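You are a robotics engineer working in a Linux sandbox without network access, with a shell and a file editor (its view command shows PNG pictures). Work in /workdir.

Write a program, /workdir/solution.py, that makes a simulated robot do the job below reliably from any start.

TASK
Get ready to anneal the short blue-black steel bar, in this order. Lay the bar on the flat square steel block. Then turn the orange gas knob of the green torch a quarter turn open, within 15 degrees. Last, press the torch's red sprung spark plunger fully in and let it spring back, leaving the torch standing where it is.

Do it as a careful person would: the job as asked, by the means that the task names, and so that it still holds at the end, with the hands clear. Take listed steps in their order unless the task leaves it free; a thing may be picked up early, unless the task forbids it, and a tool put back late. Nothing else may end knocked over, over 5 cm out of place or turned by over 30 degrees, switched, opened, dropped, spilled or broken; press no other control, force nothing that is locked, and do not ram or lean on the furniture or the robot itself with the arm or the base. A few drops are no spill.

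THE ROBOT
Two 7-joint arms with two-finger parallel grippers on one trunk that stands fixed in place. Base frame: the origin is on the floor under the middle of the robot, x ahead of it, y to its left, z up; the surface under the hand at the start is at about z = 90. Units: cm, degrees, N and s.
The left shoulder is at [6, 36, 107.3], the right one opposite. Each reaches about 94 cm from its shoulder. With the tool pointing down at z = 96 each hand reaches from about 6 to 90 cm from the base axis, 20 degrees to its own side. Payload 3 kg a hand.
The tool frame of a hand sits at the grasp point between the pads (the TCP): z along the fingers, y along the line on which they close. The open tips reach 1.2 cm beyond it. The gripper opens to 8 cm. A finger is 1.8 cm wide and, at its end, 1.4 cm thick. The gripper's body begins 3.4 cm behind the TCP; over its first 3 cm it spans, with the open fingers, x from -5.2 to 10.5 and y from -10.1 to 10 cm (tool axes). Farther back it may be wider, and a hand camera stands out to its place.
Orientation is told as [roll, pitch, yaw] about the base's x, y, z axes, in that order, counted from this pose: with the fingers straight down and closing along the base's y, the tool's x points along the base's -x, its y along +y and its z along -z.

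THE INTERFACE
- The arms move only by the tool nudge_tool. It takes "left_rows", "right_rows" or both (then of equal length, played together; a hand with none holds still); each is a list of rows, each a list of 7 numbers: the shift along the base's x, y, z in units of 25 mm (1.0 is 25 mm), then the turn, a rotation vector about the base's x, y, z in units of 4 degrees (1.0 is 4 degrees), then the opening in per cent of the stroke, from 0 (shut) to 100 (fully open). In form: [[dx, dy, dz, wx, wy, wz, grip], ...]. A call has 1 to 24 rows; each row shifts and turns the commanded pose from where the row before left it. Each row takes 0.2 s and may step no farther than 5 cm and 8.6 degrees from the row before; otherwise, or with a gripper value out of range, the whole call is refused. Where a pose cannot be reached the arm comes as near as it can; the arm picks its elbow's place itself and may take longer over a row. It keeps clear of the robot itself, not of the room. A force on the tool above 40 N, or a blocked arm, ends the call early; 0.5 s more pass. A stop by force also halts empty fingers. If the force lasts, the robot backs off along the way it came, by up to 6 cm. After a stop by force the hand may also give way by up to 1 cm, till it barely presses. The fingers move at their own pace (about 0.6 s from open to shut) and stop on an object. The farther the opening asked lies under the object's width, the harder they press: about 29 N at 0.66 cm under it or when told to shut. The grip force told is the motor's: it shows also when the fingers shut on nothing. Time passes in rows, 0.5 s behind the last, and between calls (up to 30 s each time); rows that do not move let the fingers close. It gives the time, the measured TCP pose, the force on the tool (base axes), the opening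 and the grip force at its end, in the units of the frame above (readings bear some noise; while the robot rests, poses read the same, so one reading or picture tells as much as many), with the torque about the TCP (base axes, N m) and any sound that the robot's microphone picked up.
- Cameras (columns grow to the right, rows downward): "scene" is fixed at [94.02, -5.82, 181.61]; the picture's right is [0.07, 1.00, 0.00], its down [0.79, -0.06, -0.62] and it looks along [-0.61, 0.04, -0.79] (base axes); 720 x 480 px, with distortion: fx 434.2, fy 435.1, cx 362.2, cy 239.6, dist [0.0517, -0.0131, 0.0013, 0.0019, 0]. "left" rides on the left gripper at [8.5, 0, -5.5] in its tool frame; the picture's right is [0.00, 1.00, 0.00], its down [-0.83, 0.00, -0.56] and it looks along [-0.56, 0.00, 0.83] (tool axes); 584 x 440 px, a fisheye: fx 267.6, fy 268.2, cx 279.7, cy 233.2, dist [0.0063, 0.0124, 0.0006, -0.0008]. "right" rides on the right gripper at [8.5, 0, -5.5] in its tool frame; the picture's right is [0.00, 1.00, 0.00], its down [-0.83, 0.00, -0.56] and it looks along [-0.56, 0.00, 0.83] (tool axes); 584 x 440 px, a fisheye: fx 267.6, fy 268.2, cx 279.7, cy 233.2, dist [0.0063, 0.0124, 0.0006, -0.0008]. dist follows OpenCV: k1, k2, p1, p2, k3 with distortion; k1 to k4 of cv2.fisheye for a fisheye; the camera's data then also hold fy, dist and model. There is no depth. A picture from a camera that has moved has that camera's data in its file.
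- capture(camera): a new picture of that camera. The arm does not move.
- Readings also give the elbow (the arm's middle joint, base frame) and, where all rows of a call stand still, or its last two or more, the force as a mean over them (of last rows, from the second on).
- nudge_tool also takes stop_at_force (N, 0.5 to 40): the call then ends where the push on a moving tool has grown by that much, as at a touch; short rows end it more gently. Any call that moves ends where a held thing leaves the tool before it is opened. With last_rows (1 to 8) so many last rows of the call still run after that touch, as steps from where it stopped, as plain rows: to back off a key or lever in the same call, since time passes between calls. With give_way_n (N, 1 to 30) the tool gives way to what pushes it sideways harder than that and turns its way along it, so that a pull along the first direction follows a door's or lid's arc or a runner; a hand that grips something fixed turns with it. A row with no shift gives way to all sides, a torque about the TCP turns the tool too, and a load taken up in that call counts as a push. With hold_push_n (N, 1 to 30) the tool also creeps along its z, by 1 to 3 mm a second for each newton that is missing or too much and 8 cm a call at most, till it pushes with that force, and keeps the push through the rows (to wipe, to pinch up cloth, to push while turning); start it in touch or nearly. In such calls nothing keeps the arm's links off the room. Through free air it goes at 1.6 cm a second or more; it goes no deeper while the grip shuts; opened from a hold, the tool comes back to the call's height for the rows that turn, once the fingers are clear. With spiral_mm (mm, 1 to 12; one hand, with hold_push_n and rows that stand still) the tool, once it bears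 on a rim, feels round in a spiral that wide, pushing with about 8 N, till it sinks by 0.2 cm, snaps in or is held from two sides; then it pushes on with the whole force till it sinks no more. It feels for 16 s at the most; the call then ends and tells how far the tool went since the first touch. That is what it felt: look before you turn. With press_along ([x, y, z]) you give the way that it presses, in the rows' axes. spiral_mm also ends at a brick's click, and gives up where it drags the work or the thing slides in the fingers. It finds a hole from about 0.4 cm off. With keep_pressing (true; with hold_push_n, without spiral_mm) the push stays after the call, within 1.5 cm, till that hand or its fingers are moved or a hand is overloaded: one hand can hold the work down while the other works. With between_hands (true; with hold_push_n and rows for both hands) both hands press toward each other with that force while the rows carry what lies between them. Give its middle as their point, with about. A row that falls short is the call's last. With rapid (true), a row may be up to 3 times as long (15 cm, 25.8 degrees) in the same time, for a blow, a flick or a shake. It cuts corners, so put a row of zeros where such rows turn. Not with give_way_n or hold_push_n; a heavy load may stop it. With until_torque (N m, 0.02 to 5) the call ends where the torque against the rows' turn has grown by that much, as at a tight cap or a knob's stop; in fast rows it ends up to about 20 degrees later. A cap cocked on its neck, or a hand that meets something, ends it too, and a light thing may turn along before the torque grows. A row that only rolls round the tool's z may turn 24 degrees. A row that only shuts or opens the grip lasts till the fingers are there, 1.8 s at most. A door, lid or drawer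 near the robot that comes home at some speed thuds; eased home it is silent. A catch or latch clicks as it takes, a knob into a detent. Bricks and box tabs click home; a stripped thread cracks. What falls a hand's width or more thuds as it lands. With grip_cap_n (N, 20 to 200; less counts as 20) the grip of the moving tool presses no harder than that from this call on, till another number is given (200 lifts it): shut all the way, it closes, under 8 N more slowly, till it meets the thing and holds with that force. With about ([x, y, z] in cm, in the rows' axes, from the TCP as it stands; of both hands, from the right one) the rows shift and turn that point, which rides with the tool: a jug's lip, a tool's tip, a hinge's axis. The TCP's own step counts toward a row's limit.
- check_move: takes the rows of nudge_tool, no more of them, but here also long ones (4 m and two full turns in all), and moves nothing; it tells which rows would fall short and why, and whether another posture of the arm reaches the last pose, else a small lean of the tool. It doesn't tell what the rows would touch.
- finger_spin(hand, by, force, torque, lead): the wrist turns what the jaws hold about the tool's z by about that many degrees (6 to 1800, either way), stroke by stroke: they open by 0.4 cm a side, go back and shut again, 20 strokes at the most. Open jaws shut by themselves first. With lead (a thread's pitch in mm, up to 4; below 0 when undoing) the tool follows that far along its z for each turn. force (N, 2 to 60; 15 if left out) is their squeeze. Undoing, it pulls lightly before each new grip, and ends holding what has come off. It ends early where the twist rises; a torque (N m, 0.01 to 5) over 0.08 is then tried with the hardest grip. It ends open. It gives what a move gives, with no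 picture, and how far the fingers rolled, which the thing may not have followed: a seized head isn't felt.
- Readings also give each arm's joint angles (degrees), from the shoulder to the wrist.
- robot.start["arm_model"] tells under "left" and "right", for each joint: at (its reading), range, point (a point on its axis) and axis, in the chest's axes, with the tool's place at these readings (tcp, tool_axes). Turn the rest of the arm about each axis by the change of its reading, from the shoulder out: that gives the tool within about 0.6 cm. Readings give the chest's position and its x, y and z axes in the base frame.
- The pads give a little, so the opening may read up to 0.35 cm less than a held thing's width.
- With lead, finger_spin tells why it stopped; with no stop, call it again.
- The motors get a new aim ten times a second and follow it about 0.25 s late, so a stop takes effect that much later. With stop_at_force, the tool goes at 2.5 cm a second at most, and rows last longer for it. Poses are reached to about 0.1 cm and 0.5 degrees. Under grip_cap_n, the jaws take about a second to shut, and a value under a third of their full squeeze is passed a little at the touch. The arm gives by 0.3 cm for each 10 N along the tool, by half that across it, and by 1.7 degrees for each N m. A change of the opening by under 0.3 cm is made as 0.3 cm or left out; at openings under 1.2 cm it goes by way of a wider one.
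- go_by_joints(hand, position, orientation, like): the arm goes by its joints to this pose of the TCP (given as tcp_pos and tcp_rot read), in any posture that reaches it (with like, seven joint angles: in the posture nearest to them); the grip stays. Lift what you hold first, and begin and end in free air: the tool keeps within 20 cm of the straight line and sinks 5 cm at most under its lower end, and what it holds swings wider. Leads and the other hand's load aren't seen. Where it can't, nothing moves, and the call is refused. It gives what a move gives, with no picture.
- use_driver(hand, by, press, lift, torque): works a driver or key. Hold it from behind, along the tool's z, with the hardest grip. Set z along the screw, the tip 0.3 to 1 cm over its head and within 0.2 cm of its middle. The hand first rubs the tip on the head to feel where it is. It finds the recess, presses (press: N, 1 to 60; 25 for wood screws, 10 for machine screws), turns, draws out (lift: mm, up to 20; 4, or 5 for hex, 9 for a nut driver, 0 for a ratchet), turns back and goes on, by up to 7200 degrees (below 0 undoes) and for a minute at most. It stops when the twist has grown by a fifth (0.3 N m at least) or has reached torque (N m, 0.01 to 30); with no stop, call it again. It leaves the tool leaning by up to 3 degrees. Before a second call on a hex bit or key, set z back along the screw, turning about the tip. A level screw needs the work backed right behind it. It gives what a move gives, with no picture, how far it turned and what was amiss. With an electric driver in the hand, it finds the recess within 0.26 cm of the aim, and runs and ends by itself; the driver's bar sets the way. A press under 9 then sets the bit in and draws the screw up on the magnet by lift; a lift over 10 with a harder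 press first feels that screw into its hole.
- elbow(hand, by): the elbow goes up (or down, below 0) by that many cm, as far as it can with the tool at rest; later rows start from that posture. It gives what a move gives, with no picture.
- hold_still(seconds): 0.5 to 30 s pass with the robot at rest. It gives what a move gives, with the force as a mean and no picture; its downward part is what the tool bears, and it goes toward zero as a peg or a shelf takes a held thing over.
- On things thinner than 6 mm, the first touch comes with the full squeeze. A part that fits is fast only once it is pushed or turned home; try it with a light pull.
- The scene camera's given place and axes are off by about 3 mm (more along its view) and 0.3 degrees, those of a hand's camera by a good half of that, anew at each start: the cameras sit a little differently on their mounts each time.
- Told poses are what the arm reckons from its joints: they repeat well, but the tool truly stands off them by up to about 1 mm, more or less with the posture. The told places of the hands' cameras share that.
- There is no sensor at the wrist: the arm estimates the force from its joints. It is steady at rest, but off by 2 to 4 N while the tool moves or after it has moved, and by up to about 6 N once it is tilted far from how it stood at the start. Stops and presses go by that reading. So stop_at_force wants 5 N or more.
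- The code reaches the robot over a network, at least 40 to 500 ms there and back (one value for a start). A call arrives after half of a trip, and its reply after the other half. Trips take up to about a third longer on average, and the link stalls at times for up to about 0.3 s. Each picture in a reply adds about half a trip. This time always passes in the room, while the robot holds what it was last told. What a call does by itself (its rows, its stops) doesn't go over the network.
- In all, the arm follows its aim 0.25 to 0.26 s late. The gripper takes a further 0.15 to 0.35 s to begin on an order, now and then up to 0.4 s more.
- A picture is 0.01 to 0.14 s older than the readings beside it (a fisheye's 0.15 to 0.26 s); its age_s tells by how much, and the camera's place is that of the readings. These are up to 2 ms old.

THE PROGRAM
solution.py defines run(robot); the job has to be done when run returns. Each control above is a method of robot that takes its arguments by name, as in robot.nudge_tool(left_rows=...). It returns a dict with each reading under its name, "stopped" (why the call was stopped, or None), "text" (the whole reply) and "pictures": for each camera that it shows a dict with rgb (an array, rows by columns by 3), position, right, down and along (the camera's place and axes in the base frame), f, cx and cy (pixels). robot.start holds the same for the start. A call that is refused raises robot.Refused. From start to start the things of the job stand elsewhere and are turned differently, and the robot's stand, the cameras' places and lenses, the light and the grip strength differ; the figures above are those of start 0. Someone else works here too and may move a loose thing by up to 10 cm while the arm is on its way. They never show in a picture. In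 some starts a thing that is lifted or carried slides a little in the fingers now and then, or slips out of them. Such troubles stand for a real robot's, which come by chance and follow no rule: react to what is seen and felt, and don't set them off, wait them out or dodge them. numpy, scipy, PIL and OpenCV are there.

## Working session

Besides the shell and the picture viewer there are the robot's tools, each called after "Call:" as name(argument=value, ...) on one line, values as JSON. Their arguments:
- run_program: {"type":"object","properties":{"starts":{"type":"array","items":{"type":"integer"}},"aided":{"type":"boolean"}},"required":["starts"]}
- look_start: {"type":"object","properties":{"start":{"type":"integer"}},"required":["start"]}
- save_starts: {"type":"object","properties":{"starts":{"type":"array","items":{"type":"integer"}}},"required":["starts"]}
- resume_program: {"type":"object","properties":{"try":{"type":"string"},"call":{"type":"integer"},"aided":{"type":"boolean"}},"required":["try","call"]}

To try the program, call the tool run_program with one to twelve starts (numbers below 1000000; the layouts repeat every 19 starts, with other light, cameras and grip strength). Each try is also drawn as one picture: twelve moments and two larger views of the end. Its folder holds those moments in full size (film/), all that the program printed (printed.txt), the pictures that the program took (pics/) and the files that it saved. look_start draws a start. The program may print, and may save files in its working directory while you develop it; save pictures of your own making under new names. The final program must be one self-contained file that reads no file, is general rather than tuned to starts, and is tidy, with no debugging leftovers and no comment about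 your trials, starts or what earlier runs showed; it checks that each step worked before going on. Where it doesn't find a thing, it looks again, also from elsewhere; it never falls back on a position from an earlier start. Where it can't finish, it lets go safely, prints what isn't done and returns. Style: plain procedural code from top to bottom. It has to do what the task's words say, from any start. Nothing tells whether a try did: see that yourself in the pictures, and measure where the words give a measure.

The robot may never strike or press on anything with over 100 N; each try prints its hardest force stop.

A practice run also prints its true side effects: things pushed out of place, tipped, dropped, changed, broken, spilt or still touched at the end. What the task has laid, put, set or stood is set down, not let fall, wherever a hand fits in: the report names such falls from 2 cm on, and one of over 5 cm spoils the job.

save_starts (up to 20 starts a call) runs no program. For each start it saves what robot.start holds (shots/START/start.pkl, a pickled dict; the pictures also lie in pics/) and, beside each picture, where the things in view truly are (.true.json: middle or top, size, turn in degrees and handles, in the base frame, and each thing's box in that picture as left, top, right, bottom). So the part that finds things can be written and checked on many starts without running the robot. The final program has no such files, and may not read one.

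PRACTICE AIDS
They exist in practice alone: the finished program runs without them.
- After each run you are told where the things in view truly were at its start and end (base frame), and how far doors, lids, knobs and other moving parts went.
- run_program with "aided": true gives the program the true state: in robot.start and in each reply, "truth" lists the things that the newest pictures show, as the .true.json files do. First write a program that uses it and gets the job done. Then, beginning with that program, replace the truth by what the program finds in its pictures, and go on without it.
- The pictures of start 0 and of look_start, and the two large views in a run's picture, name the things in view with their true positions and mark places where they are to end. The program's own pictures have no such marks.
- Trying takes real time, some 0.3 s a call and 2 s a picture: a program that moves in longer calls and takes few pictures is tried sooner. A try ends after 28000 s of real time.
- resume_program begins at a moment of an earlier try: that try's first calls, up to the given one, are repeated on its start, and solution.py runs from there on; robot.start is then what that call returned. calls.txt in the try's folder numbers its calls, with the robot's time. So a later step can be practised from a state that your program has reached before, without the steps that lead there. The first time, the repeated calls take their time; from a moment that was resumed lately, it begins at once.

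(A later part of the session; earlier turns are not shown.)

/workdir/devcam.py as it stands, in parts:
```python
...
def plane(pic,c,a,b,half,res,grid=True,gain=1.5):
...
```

```bash
cd /workdir && ls && cat devcam.py && cat aided1.py && cat head2.py && cat sweep2.py
```

```text
aided1.py
dev_ik.py
dev_list.py
dev_sw.py
devcam.py
head2.py
lib0.py
pics
runs
shots
solution.py
start0
sweep.py
sweep2.py
v
import numpy as np,cv2
def project(pic,P):
    P=np.asarray(P,float); d=P-np.asarray(pic['position'])
    x,y,z=d@np.asarray(pic['right']),d@np.asarray(pic['down']),d@np.asarray(pic['along'])
    k=pic['dist']
    if pic['model']=='fisheye':
        r=np.hypot(x,y)+1e-9; t=np.arctan2(r,z); t2=t*t
        s=t*(1+t2*(k[0]+t2*(k[1]+t2*(k[2]+t2*k[3]))))/r
        u,v=x*s,y*s
    else:
        z=np.maximum(z,1e-3);x,y=x/z,y/z;r2=x*x+y*y;s=1+r2*(k[0]+r2*(k[1]+r2*k[4]))
        u=x*s+2*k[2]*x*y+k[3]*(r2+2*x*x);v=y*s+k[2]*(r2+2*y*y)+2*k[3]*x*y
    return np.stack([pic['cx']+pic['f']*u,pic['cy']+pic['fy']*v],-1)
def plane(pic,c,a,b,half,res,grid=True,gain=1.5):
    n=int(2*half/res); t=(np.arange(n)-n//2)*res
    P=np.array(c,float)+t[None,:,None]*np.array(a,float)+t[:,None,None]*np.array(b,float)
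    uv=project(pic,P).astype(np.float32)
    im=cv2.remap(np.ascontiguousarray(pic['rgb'][:,:,::-1]),uv[...,0],uv[...,1],cv2.INTER_CUBIC)
    im=np.clip(im*float(gain),0,255).astype(np.uint8)
    if grid:
        for i in range(-int(half),int(half)+1):
            for j in range(-int(half),int(half)+1):
                cv2.circle(im,(n//2+int(round(i/res)),n//2+int(round(j/res))),3 if i==j==0 else 1,(255,255,0),-1)
    return im
import numpy as np, cv2, pickle
from scipy.spatial.transform import Rotation as Rot
R0=np.diag([-1.,1.,-1.])
def ax(yaw,pitch): return Rot.from_euler('yz',[pitch,yaw],degrees=True).as_matrix()@R0
C={};OUT=[];T={}
def move(robot,h,p,yaw,pitch,w,step=4.,turn=8.,**kw):
    a=C[h];b=np.array([*p,yaw,pitch],float)
    n=max(1,int(np.ceil(max(np.linalg.norm((b-a)[:3])/step,np.linalg.norm((b-a)[3:])/turn))))
    P=np.linspace(a,b,n+1)
    rows=[[*map(float,(v-u)[:3]/2.5),*map(float,Rot.from_matrix(ax(*v[3:])@ax(*u[3:]).T).as_rotvec(degrees=True)/4),w/8*100] for u,v in zip(P,P[1:])]
    C[h]=b
    for i in range(0,n,24):
        r=robot.nudge_tool(**{h+'_rows':rows[i:i+24]},**kw)
        if r['stopped']:
            R=Rot.from_euler('xyz',r[h+'_tcp_rot'],degrees=True).as_euler('xyz',degrees=True)
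            m=P[min(n,i+12)][3]
            C[h]=np.array([*r[h+'_tcp_pos'],m+(R[2]-m+180)%360-180,R[1]]);break
    print(r['t'],h,b.round(1),'->',r[h+'_tcp_pos'],r[h+'_tcp_rot'],'F',r[h+'_wrist_force'],'w',r[h+'_width'],r[h+'_finger_force'],np.round(r[h+'_joint angles']),[l for l in r['text'].split('\n')[1:] if not l.startswith(('left_','right_','chest','left joints','right joints'))])
    return r
def snap(robot,cam,tag):
    r=robot.capture(camera=cam)
    for t in r['truth']:
        if t['name']=='steel bench block' and 'top' not in t: T['block2']=t; continue
        o=T.get(t['name']);k='top' if 'top' in t else 'centre'
        if o and t['name']!='silver ring' and np.linalg.norm(np.subtract(o[k],t[k]))>0.3: print('   MOVED',tag,t['name'],o[k],o.get('yaw'),t[k],t.get('yaw'),t.get('tilt'))
        T[t['name']]=t
    OUT.append((tag,cam,r['pictures'][cam],dict(T),C.get(cam)))
def run(robot):
    st=robot.start
    for h in ('left','right'): C[h]=np.array([*st[h+'_tcp_pos'],0,0])
    for t in st['truth']:
        if t['name']!='steel bench block' or 'top' in t: T[t['name']]=t
    for pit in (0,-15):
        p=np.array([6+70*.766,36-70*.643,93.4]);R=Rot.from_matrix(ax(-40,pit)@R0).as_rotvec(degrees=True)/4
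        print(robot.check_move(left_rows=[[*map(float,(p-C['left'][:3])/2.5),*map(float,R),100]]+[[.766/2.5,-.643/2.5,0,0,0,0,100]]*20)['text'])
    h='left'
    move(robot,'right',[36,-42,135],0,0,8)
    move(robot,h,[50,12,130],0,18,8)
    robot.hold_still(seconds=0.5)
    for c in ('left','right','scene'): snap(robot,c,'survey')
    for i in range(4):
        b=np.array(T['blued steel bar']['centre']);K=np.array(T['gas knob']['centre'])
        az=np.degrees(np.arctan2(b[1]-36,b[0]-6))
        ys=[y for y in T['blued steel bar']['yaw']+180*np.arange(-3,3) if -190<y-az<100]
        fw=lambda y:np.array([np.cos(np.radians(y)),np.sin(np.radians(y)),0])
        yaw=max(ys,key=lambda y:min(18,np.linalg.norm((b-9*fw(y)-K)[:2]))-0.01*abs(y-az+45))
        move(robot,h,b+6*fw(yaw)+[0,0,19],yaw,0,8); snap(robot,h,'bar_high')
        if np.linalg.norm(b-T['blued steel bar']['centre'])>0.5: continue
        move(robot,h,b+[0,0,19],yaw,0,8); snap(robot,h,'bar_over')
        move(robot,h,b+[0,0,6],yaw,0,5); snap(robot,h,'bar_low')
        if np.linalg.norm(b-T['blued steel bar']['centre'])<0.5: break
        move(robot,h,b+[0,0,19],yaw,0,8)
    move(robot,h,[*b[:2],91.5],yaw,0,5,step=1,stop_at_force=8); snap(robot,h,'bar_down')
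    move(robot,h,C[h][:3],yaw,0,0); snap(robot,h,'bar_grip')
    move(robot,h,b+[0,0,19],yaw,0,0); snap(robot,h,'bar_up')
    yaw=-40
    for i in range(3):
        B=np.array(T['steel bench block']['top'])
        move(robot,h,B+[0,0,18],yaw,0,0); snap(robot,h,'block_high')
        B=np.array(T['steel bench block']['top'])
        move(robot,h,B+[0,0,4],yaw,0,0); snap(robot,h,'block_low')
        if np.linalg.norm(B-T['steel bench block']['top'])<0.5: break
    move(robot,h,B+[0,0,1],yaw,0,0,step=0.3,stop_at_force=6)
    move(robot,h,C[h][:3],yaw,0,5)
    move(robot,h,B+[0,0,6],yaw,0,8); snap(robot,h,'laid_low')
    move(robot,h,B+[0,0,18],yaw,0,8); snap(robot,h,'laid_high')
    K=np.array(T['gas knob']['centre'])
    move(robot,h,K+[0,0,8],-90,0,8); snap(robot,h,'knob_a')
    move(robot,h,K+[0,0,4],-90,15,8); snap(robot,h,'knob_a2')
    K=np.array(T['gas knob']['centre'])
    move(robot,h,K+[0,0,4],-180,15,8); snap(robot,h,'knob_b2')
    move(robot,h,K+[0,0,4],-180,0,8); snap(robot,h,'knob_b')
    K=np.array(T['gas knob']['centre'])
    move(robot,h,K+[0,0,.6],-180,0,4.5,step=1)
    move(robot,h,K+[0,0,.6],-180,0,0)
    move(robot,h,K+[0,0,.2],-180,0,0)
    move(robot,h,K+[0,0,.2],-90,0,0,turn=5)
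    move(robot,h,K+[0,0,.6],-90,0,0)
    move(robot,h,K+[0,0,.6],-90,0,8)
    move(robot,h,K+[0,0,4],-90,0,8); snap(robot,h,'knob_c')
    move(robot,h,K+[0,0,4],-90,15,8); snap(robot,h,'knob_c2')
    K=np.array(T['gas knob']['centre']); ty=T['spark button']['axis']; yaw=np.degrees(np.arctan2(ty[1],ty[0]))-90
    R=ax(yaw,55);a=R[:,2];n=-R[:,0]
    P=K+[0,0,-2.5]-0.35*np.array(ty)+1.8*n-0.1*a
    move(robot,h,K+[0,0,4],yaw,15,8); snap(robot,h,'knob_d')
    move(robot,h,P-9*a+[0,0,3],yaw,55,8); snap(robot,h,'pinch_far')
    move(robot,h,P-5*a+0.4*n,yaw,55,8); snap(robot,h,'pinch_near')
    move(robot,h,P+0.4*n,yaw,55,8,step=1)
    move(robot,h,P,yaw,55,8,step=1); snap(robot,h,'pinch_in')
    move(robot,h,P,yaw,55,6.4)
    move(robot,h,P,yaw,55,0); snap(robot,h,'pinch_shut')
    move(robot,h,P,yaw,55,8); snap(robot,h,'pinch_open')
    move(robot,h,P+0.4*n,yaw,55,8,step=1)
    move(robot,h,P-9*a+0.4*n,yaw,55,8,step=2); snap(robot,h,'pinch_out')
    move(robot,h,K+[-4,6,15],yaw,15,8); snap(robot,h,'end')
    pickle.dump(OUT,open('views.pkl','wb'))
import numpy as np, cv2, pickle
from scipy.spatial.transform import Rotation as Rot
R0=np.diag([-1.,1.,-1.])
def ax(yaw,pitch,roll=0): return Rot.from_euler('zyz',[roll,pitch,yaw],degrees=True).as_matrix()@R0
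C={};OUT=[];T={}
def move(robot,h,p,yaw,pitch,w,step=4.,turn=8.,roll=0,**kw):
    a=C[h];b=np.array([*p,yaw,pitch,roll],float)
    n=max(1,int(np.ceil(max(np.linalg.norm((b-a)[:3])/step,np.linalg.norm((b-a)[3:])/turn))))
    P=np.linspace(a,b,n+1)
    rows=[[*map(float,(v-u)[:3]/2.5),*map(float,Rot.from_matrix(ax(*v[3:])@ax(*u[3:]).T).as_rotvec(degrees=True)/4),w/8*100] for u,v in zip(P,P[1:])]
    C[h]=b
    for i in range(0,n,24):
        r=robot.nudge_tool(**{h+'_rows':rows[i:i+24]},**kw)
        if r['stopped']:
            R=Rot.from_euler('xyz',r[h+'_tcp_rot'],degrees=True).as_euler('xyz',degrees=True)
            m=P[min(n,i+12)][3]
            C[h]=np.array([*r[h+'_tcp_pos'],m+(R[2]-m+180)%360-180,R[1]]);C[h]=b;break
    if 0:print(r['t'],h,b.round(1),'->',r[h+'_tcp_pos'],r[h+'_tcp_rot'],'F',r[h+'_wrist_force'],'w',r[h+'_width'],r[h+'_finger_force'],np.round(r[h+'_joint angles']),[l for l in r['text'].split('\n')[1:] if not l.startswith(('left_','right_','chest','left joints','right joints'))])
    return r
def snap(robot,cam,tag):
    r=robot.capture(camera=cam)
    for t in r['truth']:
        if t['name']=='steel bench block' and 'top' not in t: T['block2']=t; continue
        o=T.get(t['name']);k='top' if 'top' in t else 'centre'
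        if 0 and t['name']!='silver ring' and np.linalg.norm(np.subtract(o[k],t[k]))>0.3: print('   MOVED',tag,t['name'],o[k],o.get('yaw'),t[k],t.get('yaw'),t.get('tilt'))
        T[t['name']]=t
    OUT.append((tag,cam,r['pictures'][cam],dict(T),C.get(cam)))
import numpy as np, cv2, pickle
from scipy.spatial.transform import Rotation as Rot
R0=np.diag([-1.,1.,-1.])
def ax(yaw,pitch,roll=0): return Rot.from_euler('zyz',[roll,pitch,yaw],degrees=True).as_matrix()@R0
C={};OUT=[];T={}
def move(robot,h,p,yaw,pitch,w,step=4.,turn=8.,roll=0,**kw):
    a=C[h];b=np.array([*p,yaw,pitch,roll],float)
    n=max(1,int(np.ceil(max(np.linalg.norm((b-a)[:3])/step,np.linalg.norm((b-a)[3:])/turn))))
    P=np.linspace(a,b,n+1)
    rows=[[*map(float,(v-u)[:3]/2.5),*map(float,Rot.from_matrix(ax(*v[3:])@ax(*u[3:]).T).as_rotvec(degrees=True)/4),w/8*100] for u,v in zip(P,P[1:])]
    C[h]=b
    for i in range(0,n,24):
        r=robot.nudge_tool(**{h+'_rows':rows[i:i+24]},**kw)
        if r['stopped']:
            R=Rot.from_euler('xyz',r[h+'_tcp_rot'],degrees=True).as_euler('xyz',degrees=True)
            m=P[min(n,i+12)][3]
            C[h]=np.array([*r[h+'_tcp_pos'],m+(R[2]-m+180)%360-180,R[1]]);C[h]=b;break
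    if 0:print(r['t'],h,b.round(1),'->',r[h+'_tcp_pos'],r[h+'_tcp_rot'],'F',r[h+'_wrist_force'],'w',r[h+'_width'],r[h+'_finger_force'],np.round(r[h+'_joint angles']),[l for l in r['text'].split('\n')[1:] if not l.startswith(('left_','right_','chest','left joints','right joints'))])
    return r
def snap(robot,cam,tag):
    r=robot.capture(camera=cam)
    for t in r['truth']:
        if t['name']=='steel bench block' and 'top' not in t: T['block2']=t; continue
        o=T.get(t['name']);k='top' if 'top' in t else 'centre'
        if 0 and t['name']!='silver ring' and np.linalg.norm(np.subtract(o[k],t[k]))>0.3: print('   MOVED',tag,t['name'],o[k],o.get('yaw'),t[k],t.get('yaw'),t.get('tilt'))
        T[t['name']]=t
    OUT.append((tag,cam,r['pictures'][cam],dict(T),C.get(cam)))
def run(robot):
    st=robot.start;h='left';f=open('log.txt','w')
    rng=np.random.default_rng(int(st['left_tcp_pos'][0]*100))
    for g in ('left','right'): C[g]=np.array([*st[g+'_tcp_pos'],0,0,0])
    for t in st['truth']: T[t['name']]=t
    move(robot,'right',[36,-42,135],0,0,8)
    K=np.array(T['gas knob']['centre'])
    move(robot,h,K+[0,0,8],-180,15,8)
    move(robot,h,K+[-8,0,4],-180,55,8,grip_cap_n=20)
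    for i in range(70):
            pitch=rng.choice([45,52,60]);s=rng.uniform(0,.4);roll=rng.choice([4,6.5]);off=rng.uniform(1.62,1.8+roll*.04);lat=rng.uniform(0.15,.5);dy=rng.uniform(-1.5,1.5);slow=i%2
            K=np.array(T['gas knob']['centre']); ty=np.array(T['spark button']['axis']); yaw=(np.degrees(np.arctan2(ty[1],ty[0]))-90)%360-360
            if K[2]<105 or abs(yaw+180)>75: break
            R=ax(yaw+dy,pitch);a=R[:,2];n=-R[:,0]
            P=K+[0,0,-2.5]-lat*ty+(off-2.45*np.sin(np.radians(roll)))*n+s*a
            rl=roll if (ax(yaw,pitch,5)[:,1]@n)*(R[:,1]@ty)>0 else -roll
            o=[pitch,s,roll,off,lat,dy,slow]
            for tag,p,w in (('pre',P-3*a+.5*n,8),('in',P+.5*n,8),('up',P,6.4),('shut',P,0),('open',P,8),('down',P+.8*n,8),('out2',P-6*a+.8*n,8)):
                if tag=='open' and slow:
                    robot.nudge_tool(left_rows=[[0]*6+[x/.08] for x in np.repeat([4.7,5.02,5.34,5.66,6],2).tolist()])
                r=move(robot,h,p,yaw+dy,pitch,w,roll=rl,step=1)
                if tag in('shut','open','out2'):
                    snap(robot,h,tag);OUT.clear()
                    t2=T['spark button']['axis']
                    o+=[r['left_width'],T['spark button']['now'],np.degrees(np.hypot(*T['gas knob']['axis'][:2])),np.linalg.norm(T['gas knob']['centre']-K),(np.degrees(np.arctan2(t2[1],t2[0]))-90-yaw+180)%360-180]
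            print(*np.round(o,2),file=f,flush=True)
            if o[-3]>0: robot.hold_still(seconds=10);snap(robot,h,tag)
```

```bash
cd /workdir && cat dev_ik.py && cat dev_list.py && ls shots/0 shots/0/pics && ls runs && cat lib0.py
```

```text
import pickle,numpy as np
from scipy.spatial.transform import Rotation as Rot
st=pickle.load(open('shots/0/start.pkl','rb'))
R0=np.diag([-1.,1,-1])
def ax(yaw,pitch): return Rot.from_euler('yz',[pitch,yaw],degrees=True).as_matrix()@R0
def fk(m,q):
    R=np.eye(3);t=np.array([0,0,107.3]);P=[];A=[]
    for p,a,d in zip(np.array(m['point']),np.array(m['axis']),np.radians(q-np.array(m['at']))):
        P.append(R@p+t);A.append(R@a)
        r=Rot.from_rotvec(a*d).as_matrix(); t=t+R@(p-r@p); R=R@r
    return R@m['tcp']+t,R@np.array(m['tool_axes']).T,np.array(P),np.array(A)
def ik(m,p,R,q):
    q=np.array(q,float)
    for i in range(30):
        t,r,P,A=fk(m,q)
        e=np.r_[(p-t)/30,Rot.from_matrix(R@r.T).as_rotvec()]
        if np.abs(e).max()<1e-3:break
        J=np.vstack([np.cross(A,t-P).T/30,A.T])
        q+=np.degrees(J.T@np.linalg.solve(J@J.T+0.003*np.eye(6),e))
    return q,np.abs(e).max(),P
if __name__=='__main__':
  for K in [(40.5,-10),(40.5,-5),(45.5,-15),(50.5,-5),(50.5,-10),(32,-5),(45,-25),(58,-15)]:
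    for h,yaw in (('left',-180),('right',0),('right',180)):
      for pit in (55,):
        m=st['arm_model'][h];q=m['at'];p0=np.array(st[h+'_tcp_pos'])
        pt=pit if yaw else -pit
        for s in np.linspace(0,1,15): q,e,P=ik(m,p0+s*(np.array([*K,112])-p0),ax(yaw*s,0),q)
        for s in np.linspace(0,1,15): q,e,P=ik(m,np.array([*K,112])+s*np.array([-1.1,0.4,-10.3]),ax(yaw,pt*s),q)
        print(K,h,yaw,pt,q.round(),round(e,3),'elbow',P[3].round(),'wrist',P[5].round())
import json,pickle,sys,glob
for s in sorted(int(p.split('/')[1]) for p in glob.glob('shots/*')):
    T={}
    for c in ['scene','left','right']:
        for t in json.load(open(f'shots/{s}/pics/000_{c}.true.json'))['things']:
            T.setdefault(t['name'],dict(t,seen=''))['seen']+=c[0]
    st=pickle.load(open(f'shots/{s}/start.pkl','rb'))
    print('==',s,st['left_tcp_pos'],st['right_tcp_pos'],st['pictures']['scene']['position'],st['chest position'] if 'chest position' in st else '')
    for k,t in T.items():
        t.pop('box',0);t.pop('name');print('   ',k,t)
shots/0:
pics
start.pkl

shots/0/pics:
000_left.json
000_left.png
000_left.true.json
000_right.json
000_right.png
000_right.true.json
000_scene.json
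000_scene.png
000_scene.true.json
002_start0
003_start0
004_start0
005_start0
005_start10
005_start12
005_start13
005_start14
005_start15
005_start17
005_start18
005_start4
005_start5
005_start6
005_start7
006_start13
006_start14
007_start13
008_start13
008_start14
008_start2
008_start3
009_start13
009_start14
import numpy as np, cv2, pickle
from scipy.spatial.transform import Rotation as Rot
R0=np.diag([-1.,1.,-1.])
def axes_of(rpy): return Rot.from_euler('xyz',rpy,degrees=True).as_matrix()@R0
S={}
def note(r):
    S.update({k:v for k,v in r.items()}); return r
def pose(h): return np.array(S[h+'_tcp_pos'],float), axes_of(S[h+'_tcp_rot'])
def rows_to(h,p,R,grip,step=4.0,turn=8.0):
    p0,Ra=pose(h)
    d=np.array(p,float)-p0; w=Rot.from_matrix(R@Ra.T).as_rotvec(degrees=True)
    n=max(1,int(np.ceil(max(np.linalg.norm(d)/step,np.linalg.norm(w)/turn))))
    return [[*map(float,d/n/2.5),*map(float,w/n/4),grip]]*n
def move(robot,h,p,R,grip,step=4.0,turn=8.0,**kw):
    rows=rows_to(h,p,R,grip,step,turn)
    for i in range(0,len(rows),24):
        r=note(robot.nudge_tool(**{h+'_rows':rows[i:i+24]},**kw))
        if r['stopped']: break
    print('move',h,np.round(p,2),'->',r[h+'_tcp_pos'],r[h+'_tcp_rot'],'F',r[h+'_wrist_force'],'T',r[h+'_torque'],'w',r[h+'_width'],r[h+'_finger_force'],r['stopped'],list(r['pictures']),r[h+'_joint angles'])
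    return r
def truth(robot,cam='scene',names=('gas knob','spark button','butane torch')):
    r=note(robot.capture(camera=cam))
    for t in r['truth']:
        if t['name'] in names: print('     ',t['name'],{k:t[k] for k in ('centre','now','yaw','tilt','axis') if k in t})
    return r['pictures'][cam]
```

```bash
cd /workdir && cat > dev_m.py <<'E'
import pickle,sys,cv2,numpy as np
def load(s): return pickle.load(open(f'runs/005_start{s}/views.pkl','rb'))
def mont(ims,cols,scale=1):
    h=max(i.shape[0] for i in ims);w=max(i.shape[1] for i in ims)
    ims=[cv2.copyMakeBorder(i if i.ndim==3 else cv2.cvtColor(i,cv2.COLOR_GRAY2BGR),0,h-i.shape[0]+2,0,w-i.shape[1]+2,cv2.BORDER_CONSTANT) for i in ims]
    while len(ims)%cols: ims.append(ims[0]*0)
    M=np.vstack([np.hstack(ims[i:i+cols]) for i in range(0,len(ims),cols)])
    return cv2.resize(M,None,fx=scale,fy=scale,interpolation=cv2.INTER_AREA) if scale!=1 else M
def lab(im,t):
    im=np.ascontiguousarray(im).copy(); cv2.putText(im,str(t),(4,18),0,0.6,(0,255,255),2); return im
if __name__=='__main__':
    V=load(sys.argv[1]); tags=sys.argv[2].split(',')
    cv2.imwrite('v/m.png',mont([lab(v[2]['rgb'][:,:,::-1],v[0]+' '+v[1]) for v in V if v[0] in tags and v[1]!='right'],4,0.6))
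E
python dev_m.py 5 survey,bar_high,bar_over,bar_low,bar_down,bar_up,block_high,block_low,laid_low,laid_high,knob_a,knob_a2,knob_b2,knob_c2,end; python dev_list.py | sed -n 1,22p
```

```text
== 0 [44.24, 19.79, 137.85] [41.76, -24.7, 134.95] [ 94.02  -5.82 181.61] [-0.0, -0.0, 107.31]
    blued steel bar {'centre': [26.8, 8.4, 90.7], 'size': [6.2, 1.5, 1.5], 'yaw': -180.0, 'tilt': 0, 'foot_top_z': [90.0, 91.5], 'seen': 'slr'}
    steel bench block {'top': [63.6, -3.2, 92.0], 'size': [8.0, 8.0], 'yaw': -38.0, 'seen': 'slr'}
    gas knob {'centre': [40.5, -10.0, 105.6], 'handles': [[40.5, -10.0, 105.8]], 'moves': 'turns', 'axis': [0.0, 0.0, 1.0], 'pivot': [40.5, -10.0, 104.5], 'now': 0.0, 'shut_open': [0.0, 90.0], 'seen': 'slr'}
    spark button {'centre': [40.5, -7.3, 102.5], 'handles': [[40.5, -6.8, 102.5]], 'moves': 'slides', 'axis': [0.0, -1.0, 0.0], 'now': -0.0, 'shut_open': [0.0, 0.5], 'seen': 'slr'}
    butane torch {'centre': [40.5, -11.7, 97.2], 'size': [10.2, 6.8, 14.5], 'yaw': -90.0, 'tilt': 0, 'foot_top_z': [90.0, 104.5], 'seen': 'slr'}
    binding wire spool {'centre': [56.0, -22.5, 92.5], 'size': [3.3, 3.3, 5.0], 'yaw': -90.0, 'tilt': 0, 'foot_top_z': [90.0, 95.0], 'seen': 'slr'}
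== 1 [47.85, 7.53, 134.39] [54.44, -35.0, 133.97] [ 95.33 -18.23 181.47] [-0.0, -0.01, 107.3]
    blued steel bar {'centre': [40.3, 8.5, 90.7], 'size': [6.2, 1.5, 1.5], 'yaw': -100.0, 'tilt': 0, 'foot_top_z': [90.0, 91.5], 'seen': 'slr'}
    steel bench block {'top': [65.3, -17.2, 92.0], 'size': [8.0, 8.0], 'yaw': -75.0, 'seen': 'slr'}
    gas knob {'centre': [45.5, -15.0, 105.6], 'handles': [[45.5, -15.0, 105.8]], 'moves': 'turns', 'axis': [0.0, 0.0, 1.0], 'pivot': [45.5, -15.0, 104.5], 'now': 0.0, 'shut_open': [0.0, 90.0], 'seen': 'slr'}
    spark button {'centre': [45.5, -12.3, 102.5], 'handles': [[45.5, -11.8, 102.5]], 'moves': 'slides', 'axis': [0.0, -1.0, 0.0], 'now': -0.0, 'shut_open': [0.0, 0.5], 'seen': 'slr'}
    binding wire spool {'centre': [61.0, -27.5, 92.5], 'size': [3.3, 3.3, 5.0], 'yaw': -90.0, 'tilt': 0, 'foot_top_z': [90.0, 95.0], 'seen': 'slr'}
    butane torch {'centre': [45.5, -16.7, 97.2], 'size': [10.2, 6.8, 14.5], 'yaw': -90.0, 'tilt': 0, 'foot_top_z': [90.0, 104.5], 'seen': 'slr'}
    silver ring {'centre': [59.3, -36.3, 90.6], 'size': [2.1, 1.9, 0.5], 'yaw': -90.0, 'tilt': 0, 'foot_top_z': [90.4, 90.9], 'seen': 'ssssslllllrrrrr'}
    parts dish {'centre': [60.5, -38.0, 90.9], 'size': [10.4, 9.9, 1.8], 'yaw': -90.0, 'tilt': 0, 'foot_top_z': [90.0, 91.8], 'seen': 'slr'}
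    hand file {'centre': [68.0, -37.5, 91.1], 'size': [25.0, 2.2, 2.2], 'yaw': -86.0, 'tilt': 0, 'foot_top_z': [90.0, 92.2], 'seen': 'slr'}
== 2 [39.79, 10.09, 139.62] [44.24, -19.75, 141.49] [ 71.7   56.37 170.95] [-0.01, -0.01, 107.3]
    blued steel bar {'centre': [48.3, 23.7, 90.7], 'size': [6.2, 1.5, 1.5], 'yaw': 87.0, 'tilt': 0, 'foot_top_z': [90.0, 91.5], 'seen': 'slr'}
    steel bench block {'top': [60.0, -5.6, 92.0], 'size': [8.0, 8.0], 'yaw': -168.0, 'seen': 'slr'}
    gas knob {'centre': [45.5, -15.0, 105.6], 'handles': [[45.5, -15.0, 105.8]], 'moves': 'turns', 'axis': [0.0, 0.0, 1.0], 'pivot': [45.5, -15.0, 104.5], 'now': 0.0, 'shut_open': [0.0, 90.0], 'seen': 'slr'}
    spark button {'centre': [45.5, -12.3, 102.5], 'handles': [[45.5, -11.8, 102.5]], 'moves': 'slides', 'axis': [0.0, -1.0, 0.0], 'now': -0.0, 'shut_open': [0.0, 0.5], 'seen': 'slr'}
```

View /workdir/v/m.png

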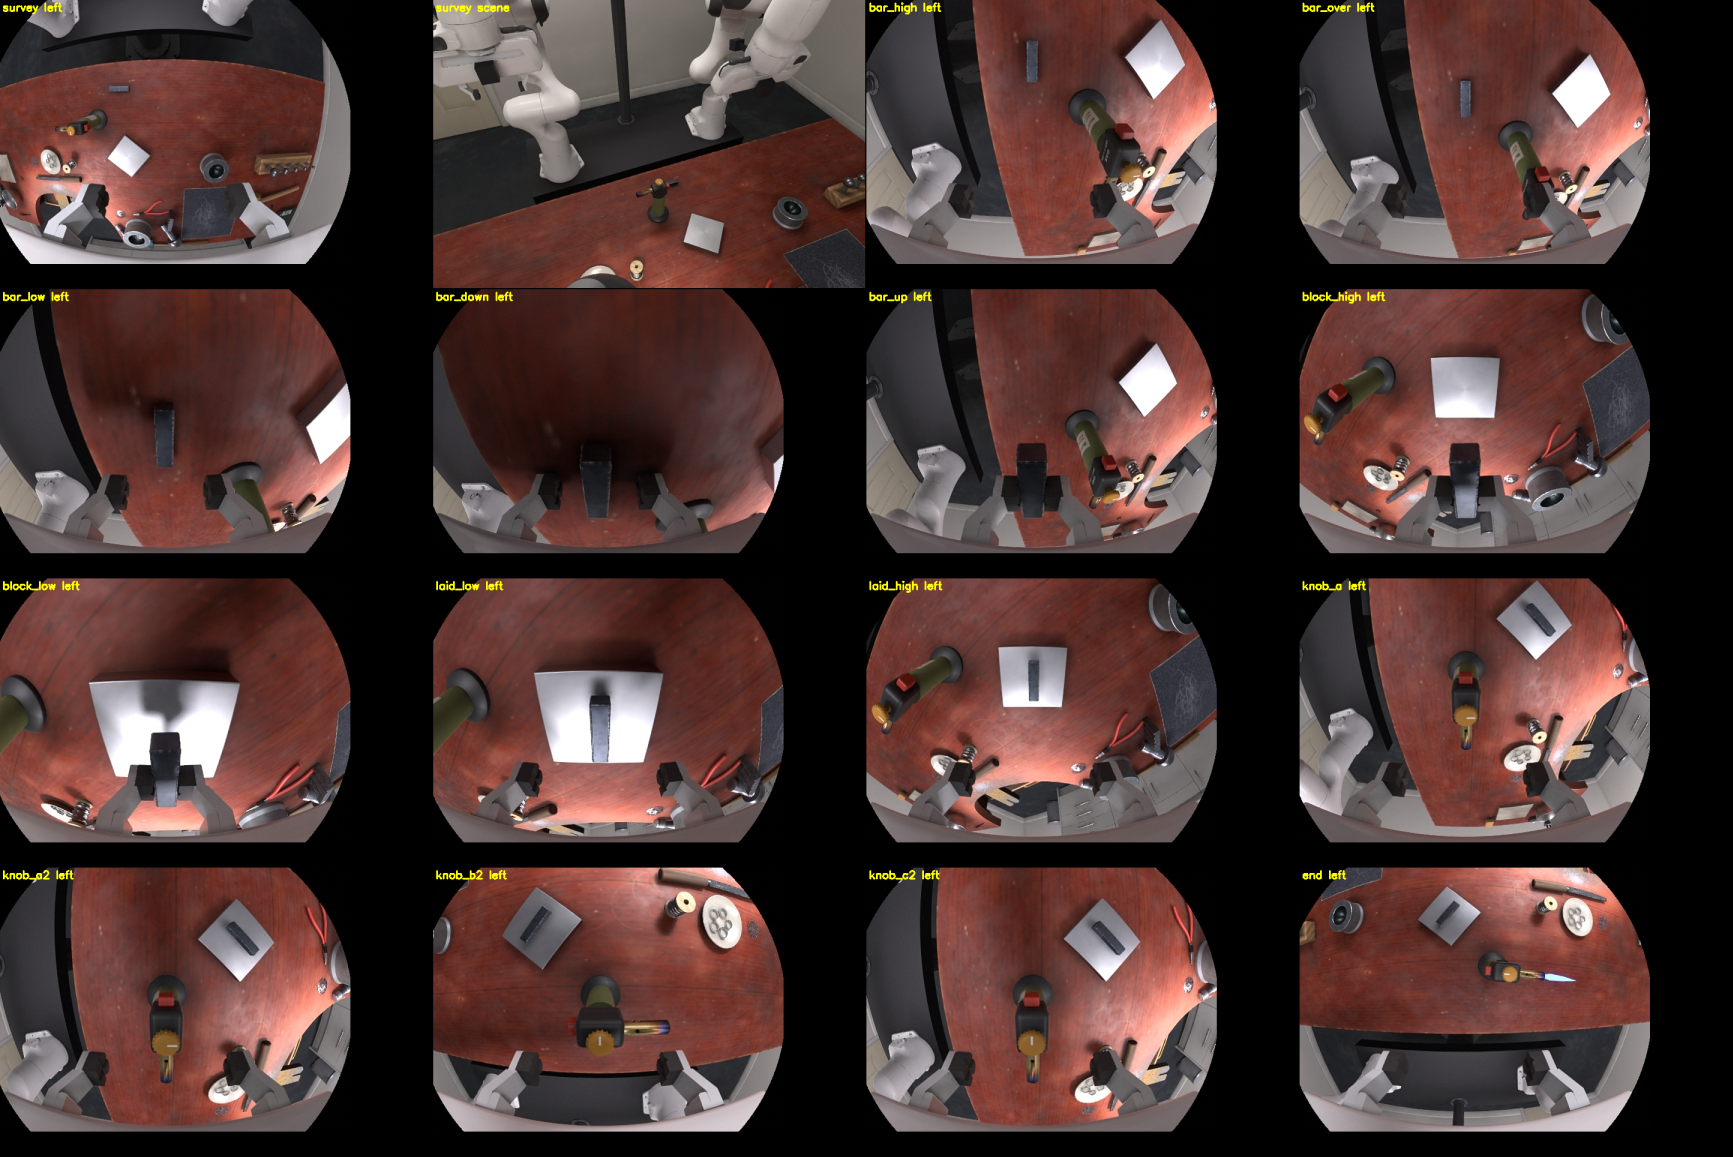

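```bash
cd /workdir && cat > dev_a.py <<'E'
from dev_m import *
from devcam import *
ims=[]
for s in [0,4,5,6,7,10,12,13,14,15,17,18]:
    V={(v[0],v[1]):v for v in load(s)}
    row=[]
    for tag in ('laid_high','laid_low','block_low','knob_b2'):
        _,_,p,T,_=V[tag,'left']
        B=np.array(T['steel bench block']['top'])
        row.append(plane(p,B,[0,1,0],[1,0,0],7,0.1,False,1.2))
    for tag in ('knob_a2','knob_b2','end'):
        _,_,p,T,_=V[tag,'left']
        B=np.array(T['gas knob']['centre'])+[0,-2-(5 if tag=='end' else 0),-2.5]
        row.append(plane(p,B,[0,1,0],[1,0,0],7 if tag!='end' else 10.5,0.1 if tag!='end' else .15,False,1.2))
    row[0]=lab(row[0],s);ims+=row
cv2.imwrite('v/m.png',mont(ims,14))
E
python dev_a.py; python - <<'E'
import json,numpy as np
for s in range(19):
    T={}
    for c in ['scene','left','right']:
        for t in json.load(open(f'/workdir/shots/{s}/pics/000_{c}.true.json'))['things']:
            if t['name']!='steel bench block' or 'top' in t: T.setdefault(t['name'],t)
    b=np.array(T['blued steel bar']['centre'][:2]);B=np.array(T['steel bench block']['top'][:2]);K=np.array(T['gas knob']['centre'][:2])
    d=lambda p,y:round(float(np.hypot(p[0]-6,p[1]-y)))
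    print(s,K,'bar',(b-K).round(),T['blued steel bar']['yaw'],'block',(B-K).round(),'L',d(b,36),d(B,36),'R',d(b,-36),d(B,-36))
E
```

```text
0 [ 40.5 -10. ] bar [-14.  18.] -180.0 block [23.  7.] L 35 70 R 49 66
1 [ 45.5 -15. ] bar [-5. 24.] -100.0 block [20. -2.] L 44 80 R 56 62
2 [ 45.5 -15. ] bar [ 3. 39.] 87.0 block [14.  9.] L 44 68 R 73 62
3 [ 50.5 -10. ] bar [-2. 18.] -153.0 block [24.  7.] L 51 79 R 61 76
4 [40.5 -5. ] bar [-12.  11.] 108.0 block [12.  3.] L 38 60 R 47 58
5 [ 50.5 -10. ] bar [-9.  8.] 88.0 block [12. 10.] L 52 67 R 49 67
6 [ 45.5 -10. ] bar [-10.  41.] 14.0 block [17. 23.] L 30 61 R 74 75
7 [50.5 -5. ] bar [-1. 29.] -89.0 block [13. 24.] L 45 60 R 74 80
8 [ 40.5 -10. ] bar [-11.  18.] 147.0 block [22.  0.] L 37 73 R 50 63
9 [50.5 -5. ] bar [-4. 31.] 98.0 block [22.  6.] L 41 75 R 74 76
10 [ 45.5 -10. ] bar [-4. 16.] 9.0 block [14. 10.] L 46 64 R 55 64
11 [ 50.5 -10. ] bar [-6. 28.] -138.0 block [22.  4.] L 43 78 R 66 73
12 [ 40.5 -10. ] bar [-10.  37.] -78.0 block [14.  9.] L 27 61 R 68 59
13 [50.5 -5. ] bar [-1. 42.] 20.0 block [16. 19.] L 44 65 R 85 79
14 [45.5 -5. ] bar [-11.  14.] -10.0 block [17.  8.] L 39 65 R 53 69
15 [ 45.5 -10. ] bar [-8.  8.] 125.0 block [18. -2.] L 49 75 R 46 62
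16 [ 40.5 -10. ] bar [ 4. 41.] -51.0 block [ 8. 22.] L 39 49 R 77 65
17 [45.5 -5. ] bar [-2. 34.] 107.0 block [12. 13.] L 38 59 R 75 68
18 [ 40.5 -10. ] bar [ 2. 32.] -51.0 block [15.  0.] L 39 67 R 68 56
```

View /workdir/v/m.png

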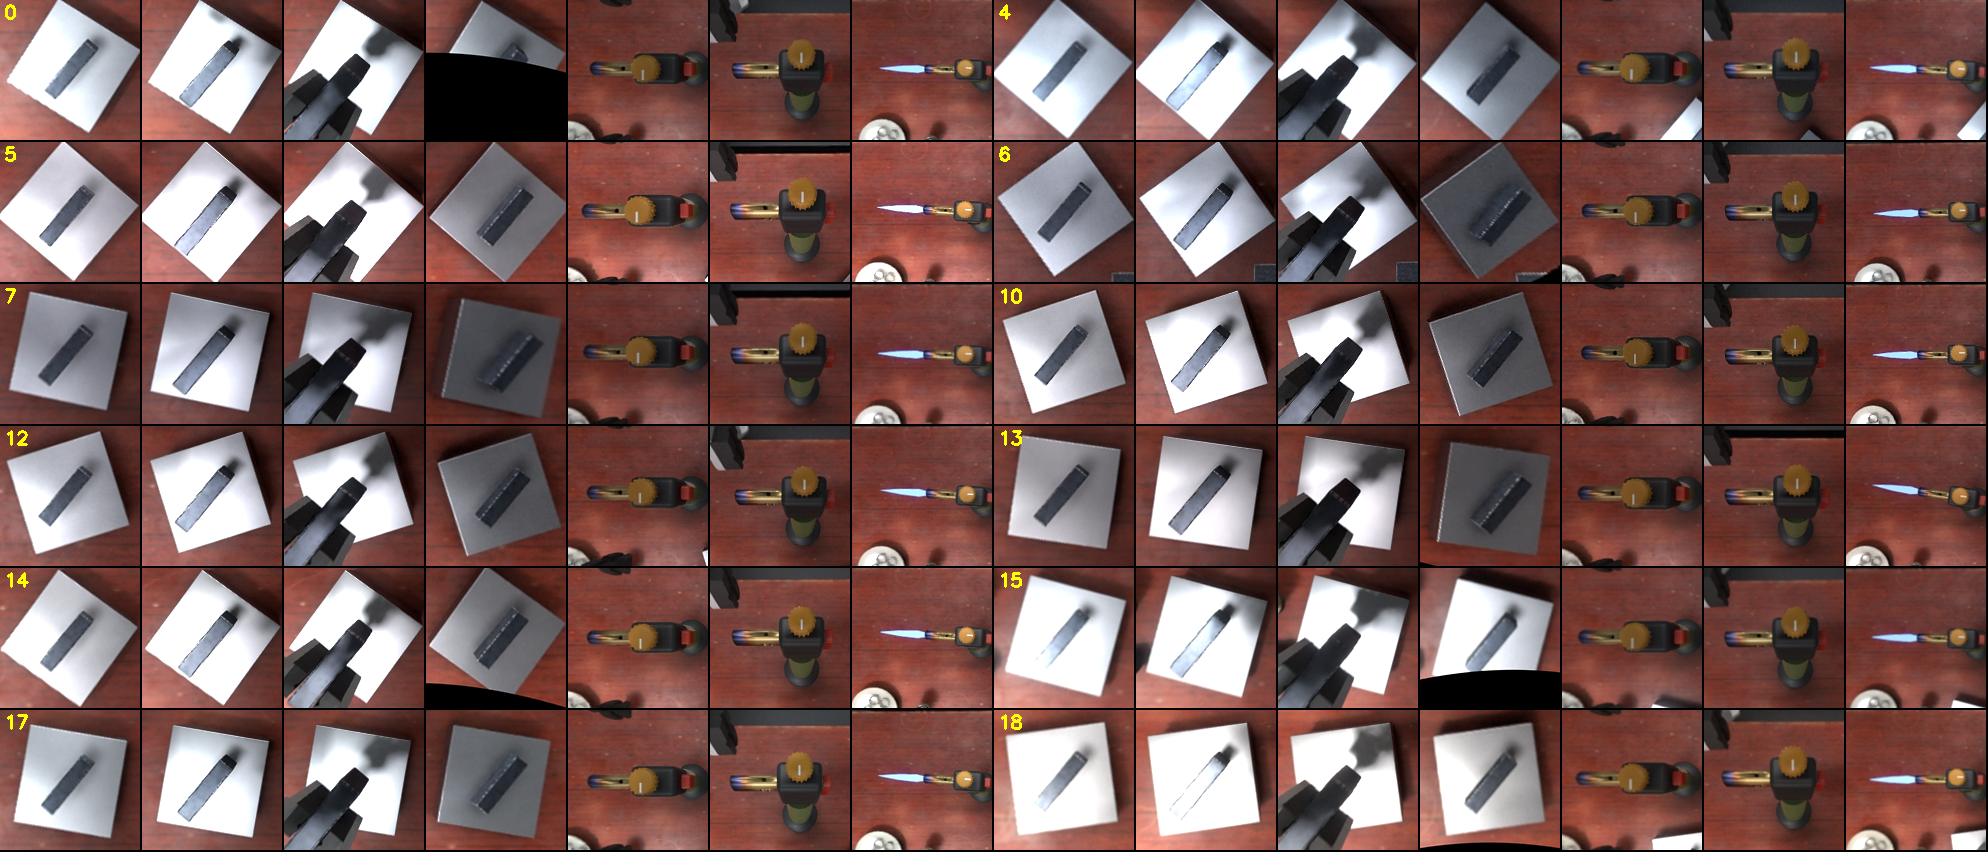

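Call:
save_starts(starts=[20,21,22,23,24,25,26,27,28,29,30,31,32,33,34,35,36,37,38,39])

```text
shots/20: start.pkl, pics/000_scene.true.json, pics/000_right.true.json, pics/000_left.true.json
shots/21: start.pkl, pics/000_scene.true.json, pics/000_right.true.json, pics/000_left.true.json
shots/22: start.pkl, pics/000_scene.true.json, pics/000_right.true.json, pics/000_left.true.json
shots/23: start.pkl, pics/000_scene.true.json, pics/000_right.true.json, pics/000_left.true.json
shots/24: start.pkl, pics/000_scene.true.json, pics/000_right.true.json, pics/000_left.true.json
shots/25: start.pkl, pics/000_scene.true.json, pics/000_right.true.json, pics/000_left.true.json
shots/26: start.pkl, pics/000_scene.true.json, pics/000_right.true.json, pics/000_left.true.json
shots/27: start.pkl, pics/000_scene.true.json, pics/000_right.true.json, pics/000_left.true.json
shots/28: start.pkl, pics/000_scene.true.json, pics/000_right.true.json, pics/000_left.true.json
shots/29: start.pkl, pics/000_scene.true.json, pics/000_right.true.json, pics/000_left.true.json
shots/30: start.pkl, pics/000_scene.true.json, pics/000_right.true.json, pics/000_left.true.json
shots/31: start.pkl, pics/000_scene.true.json, pics/000_right.true.json, pics/000_left.true.json
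shots/32: start.pkl, pics/000_scene.true.json, pics/000_right.true.json, pics/000_left.true.json
shots/33: start.pkl, pics/000_scene.true.json, pics/000_right.true.json, pics/000_left.true.json
shots/34: start.pkl, pics/000_scene.true.json, pics/000_right.true.json, pics/000_left.true.json
shots/35: start.pkl, pics/000_scene.true.json, pics/000_right.true.json, pics/000_left.true.json
shots/36: start.pkl, pics/000_scene.true.json, pics/000_right.true.json, pics/000_left.true.json
shots/37: start.pkl, pics/000_scene.true.json, pics/000_right.true.json, pics/000_left.true.json
shots/38: start.pkl, pics/000_scene.true.json, pics/000_right.true.json, pics/000_left.true.json
shots/39: start.pkl, pics/000_scene.true.json, pics/000_right.true.json, pics/000_left.true.json
```

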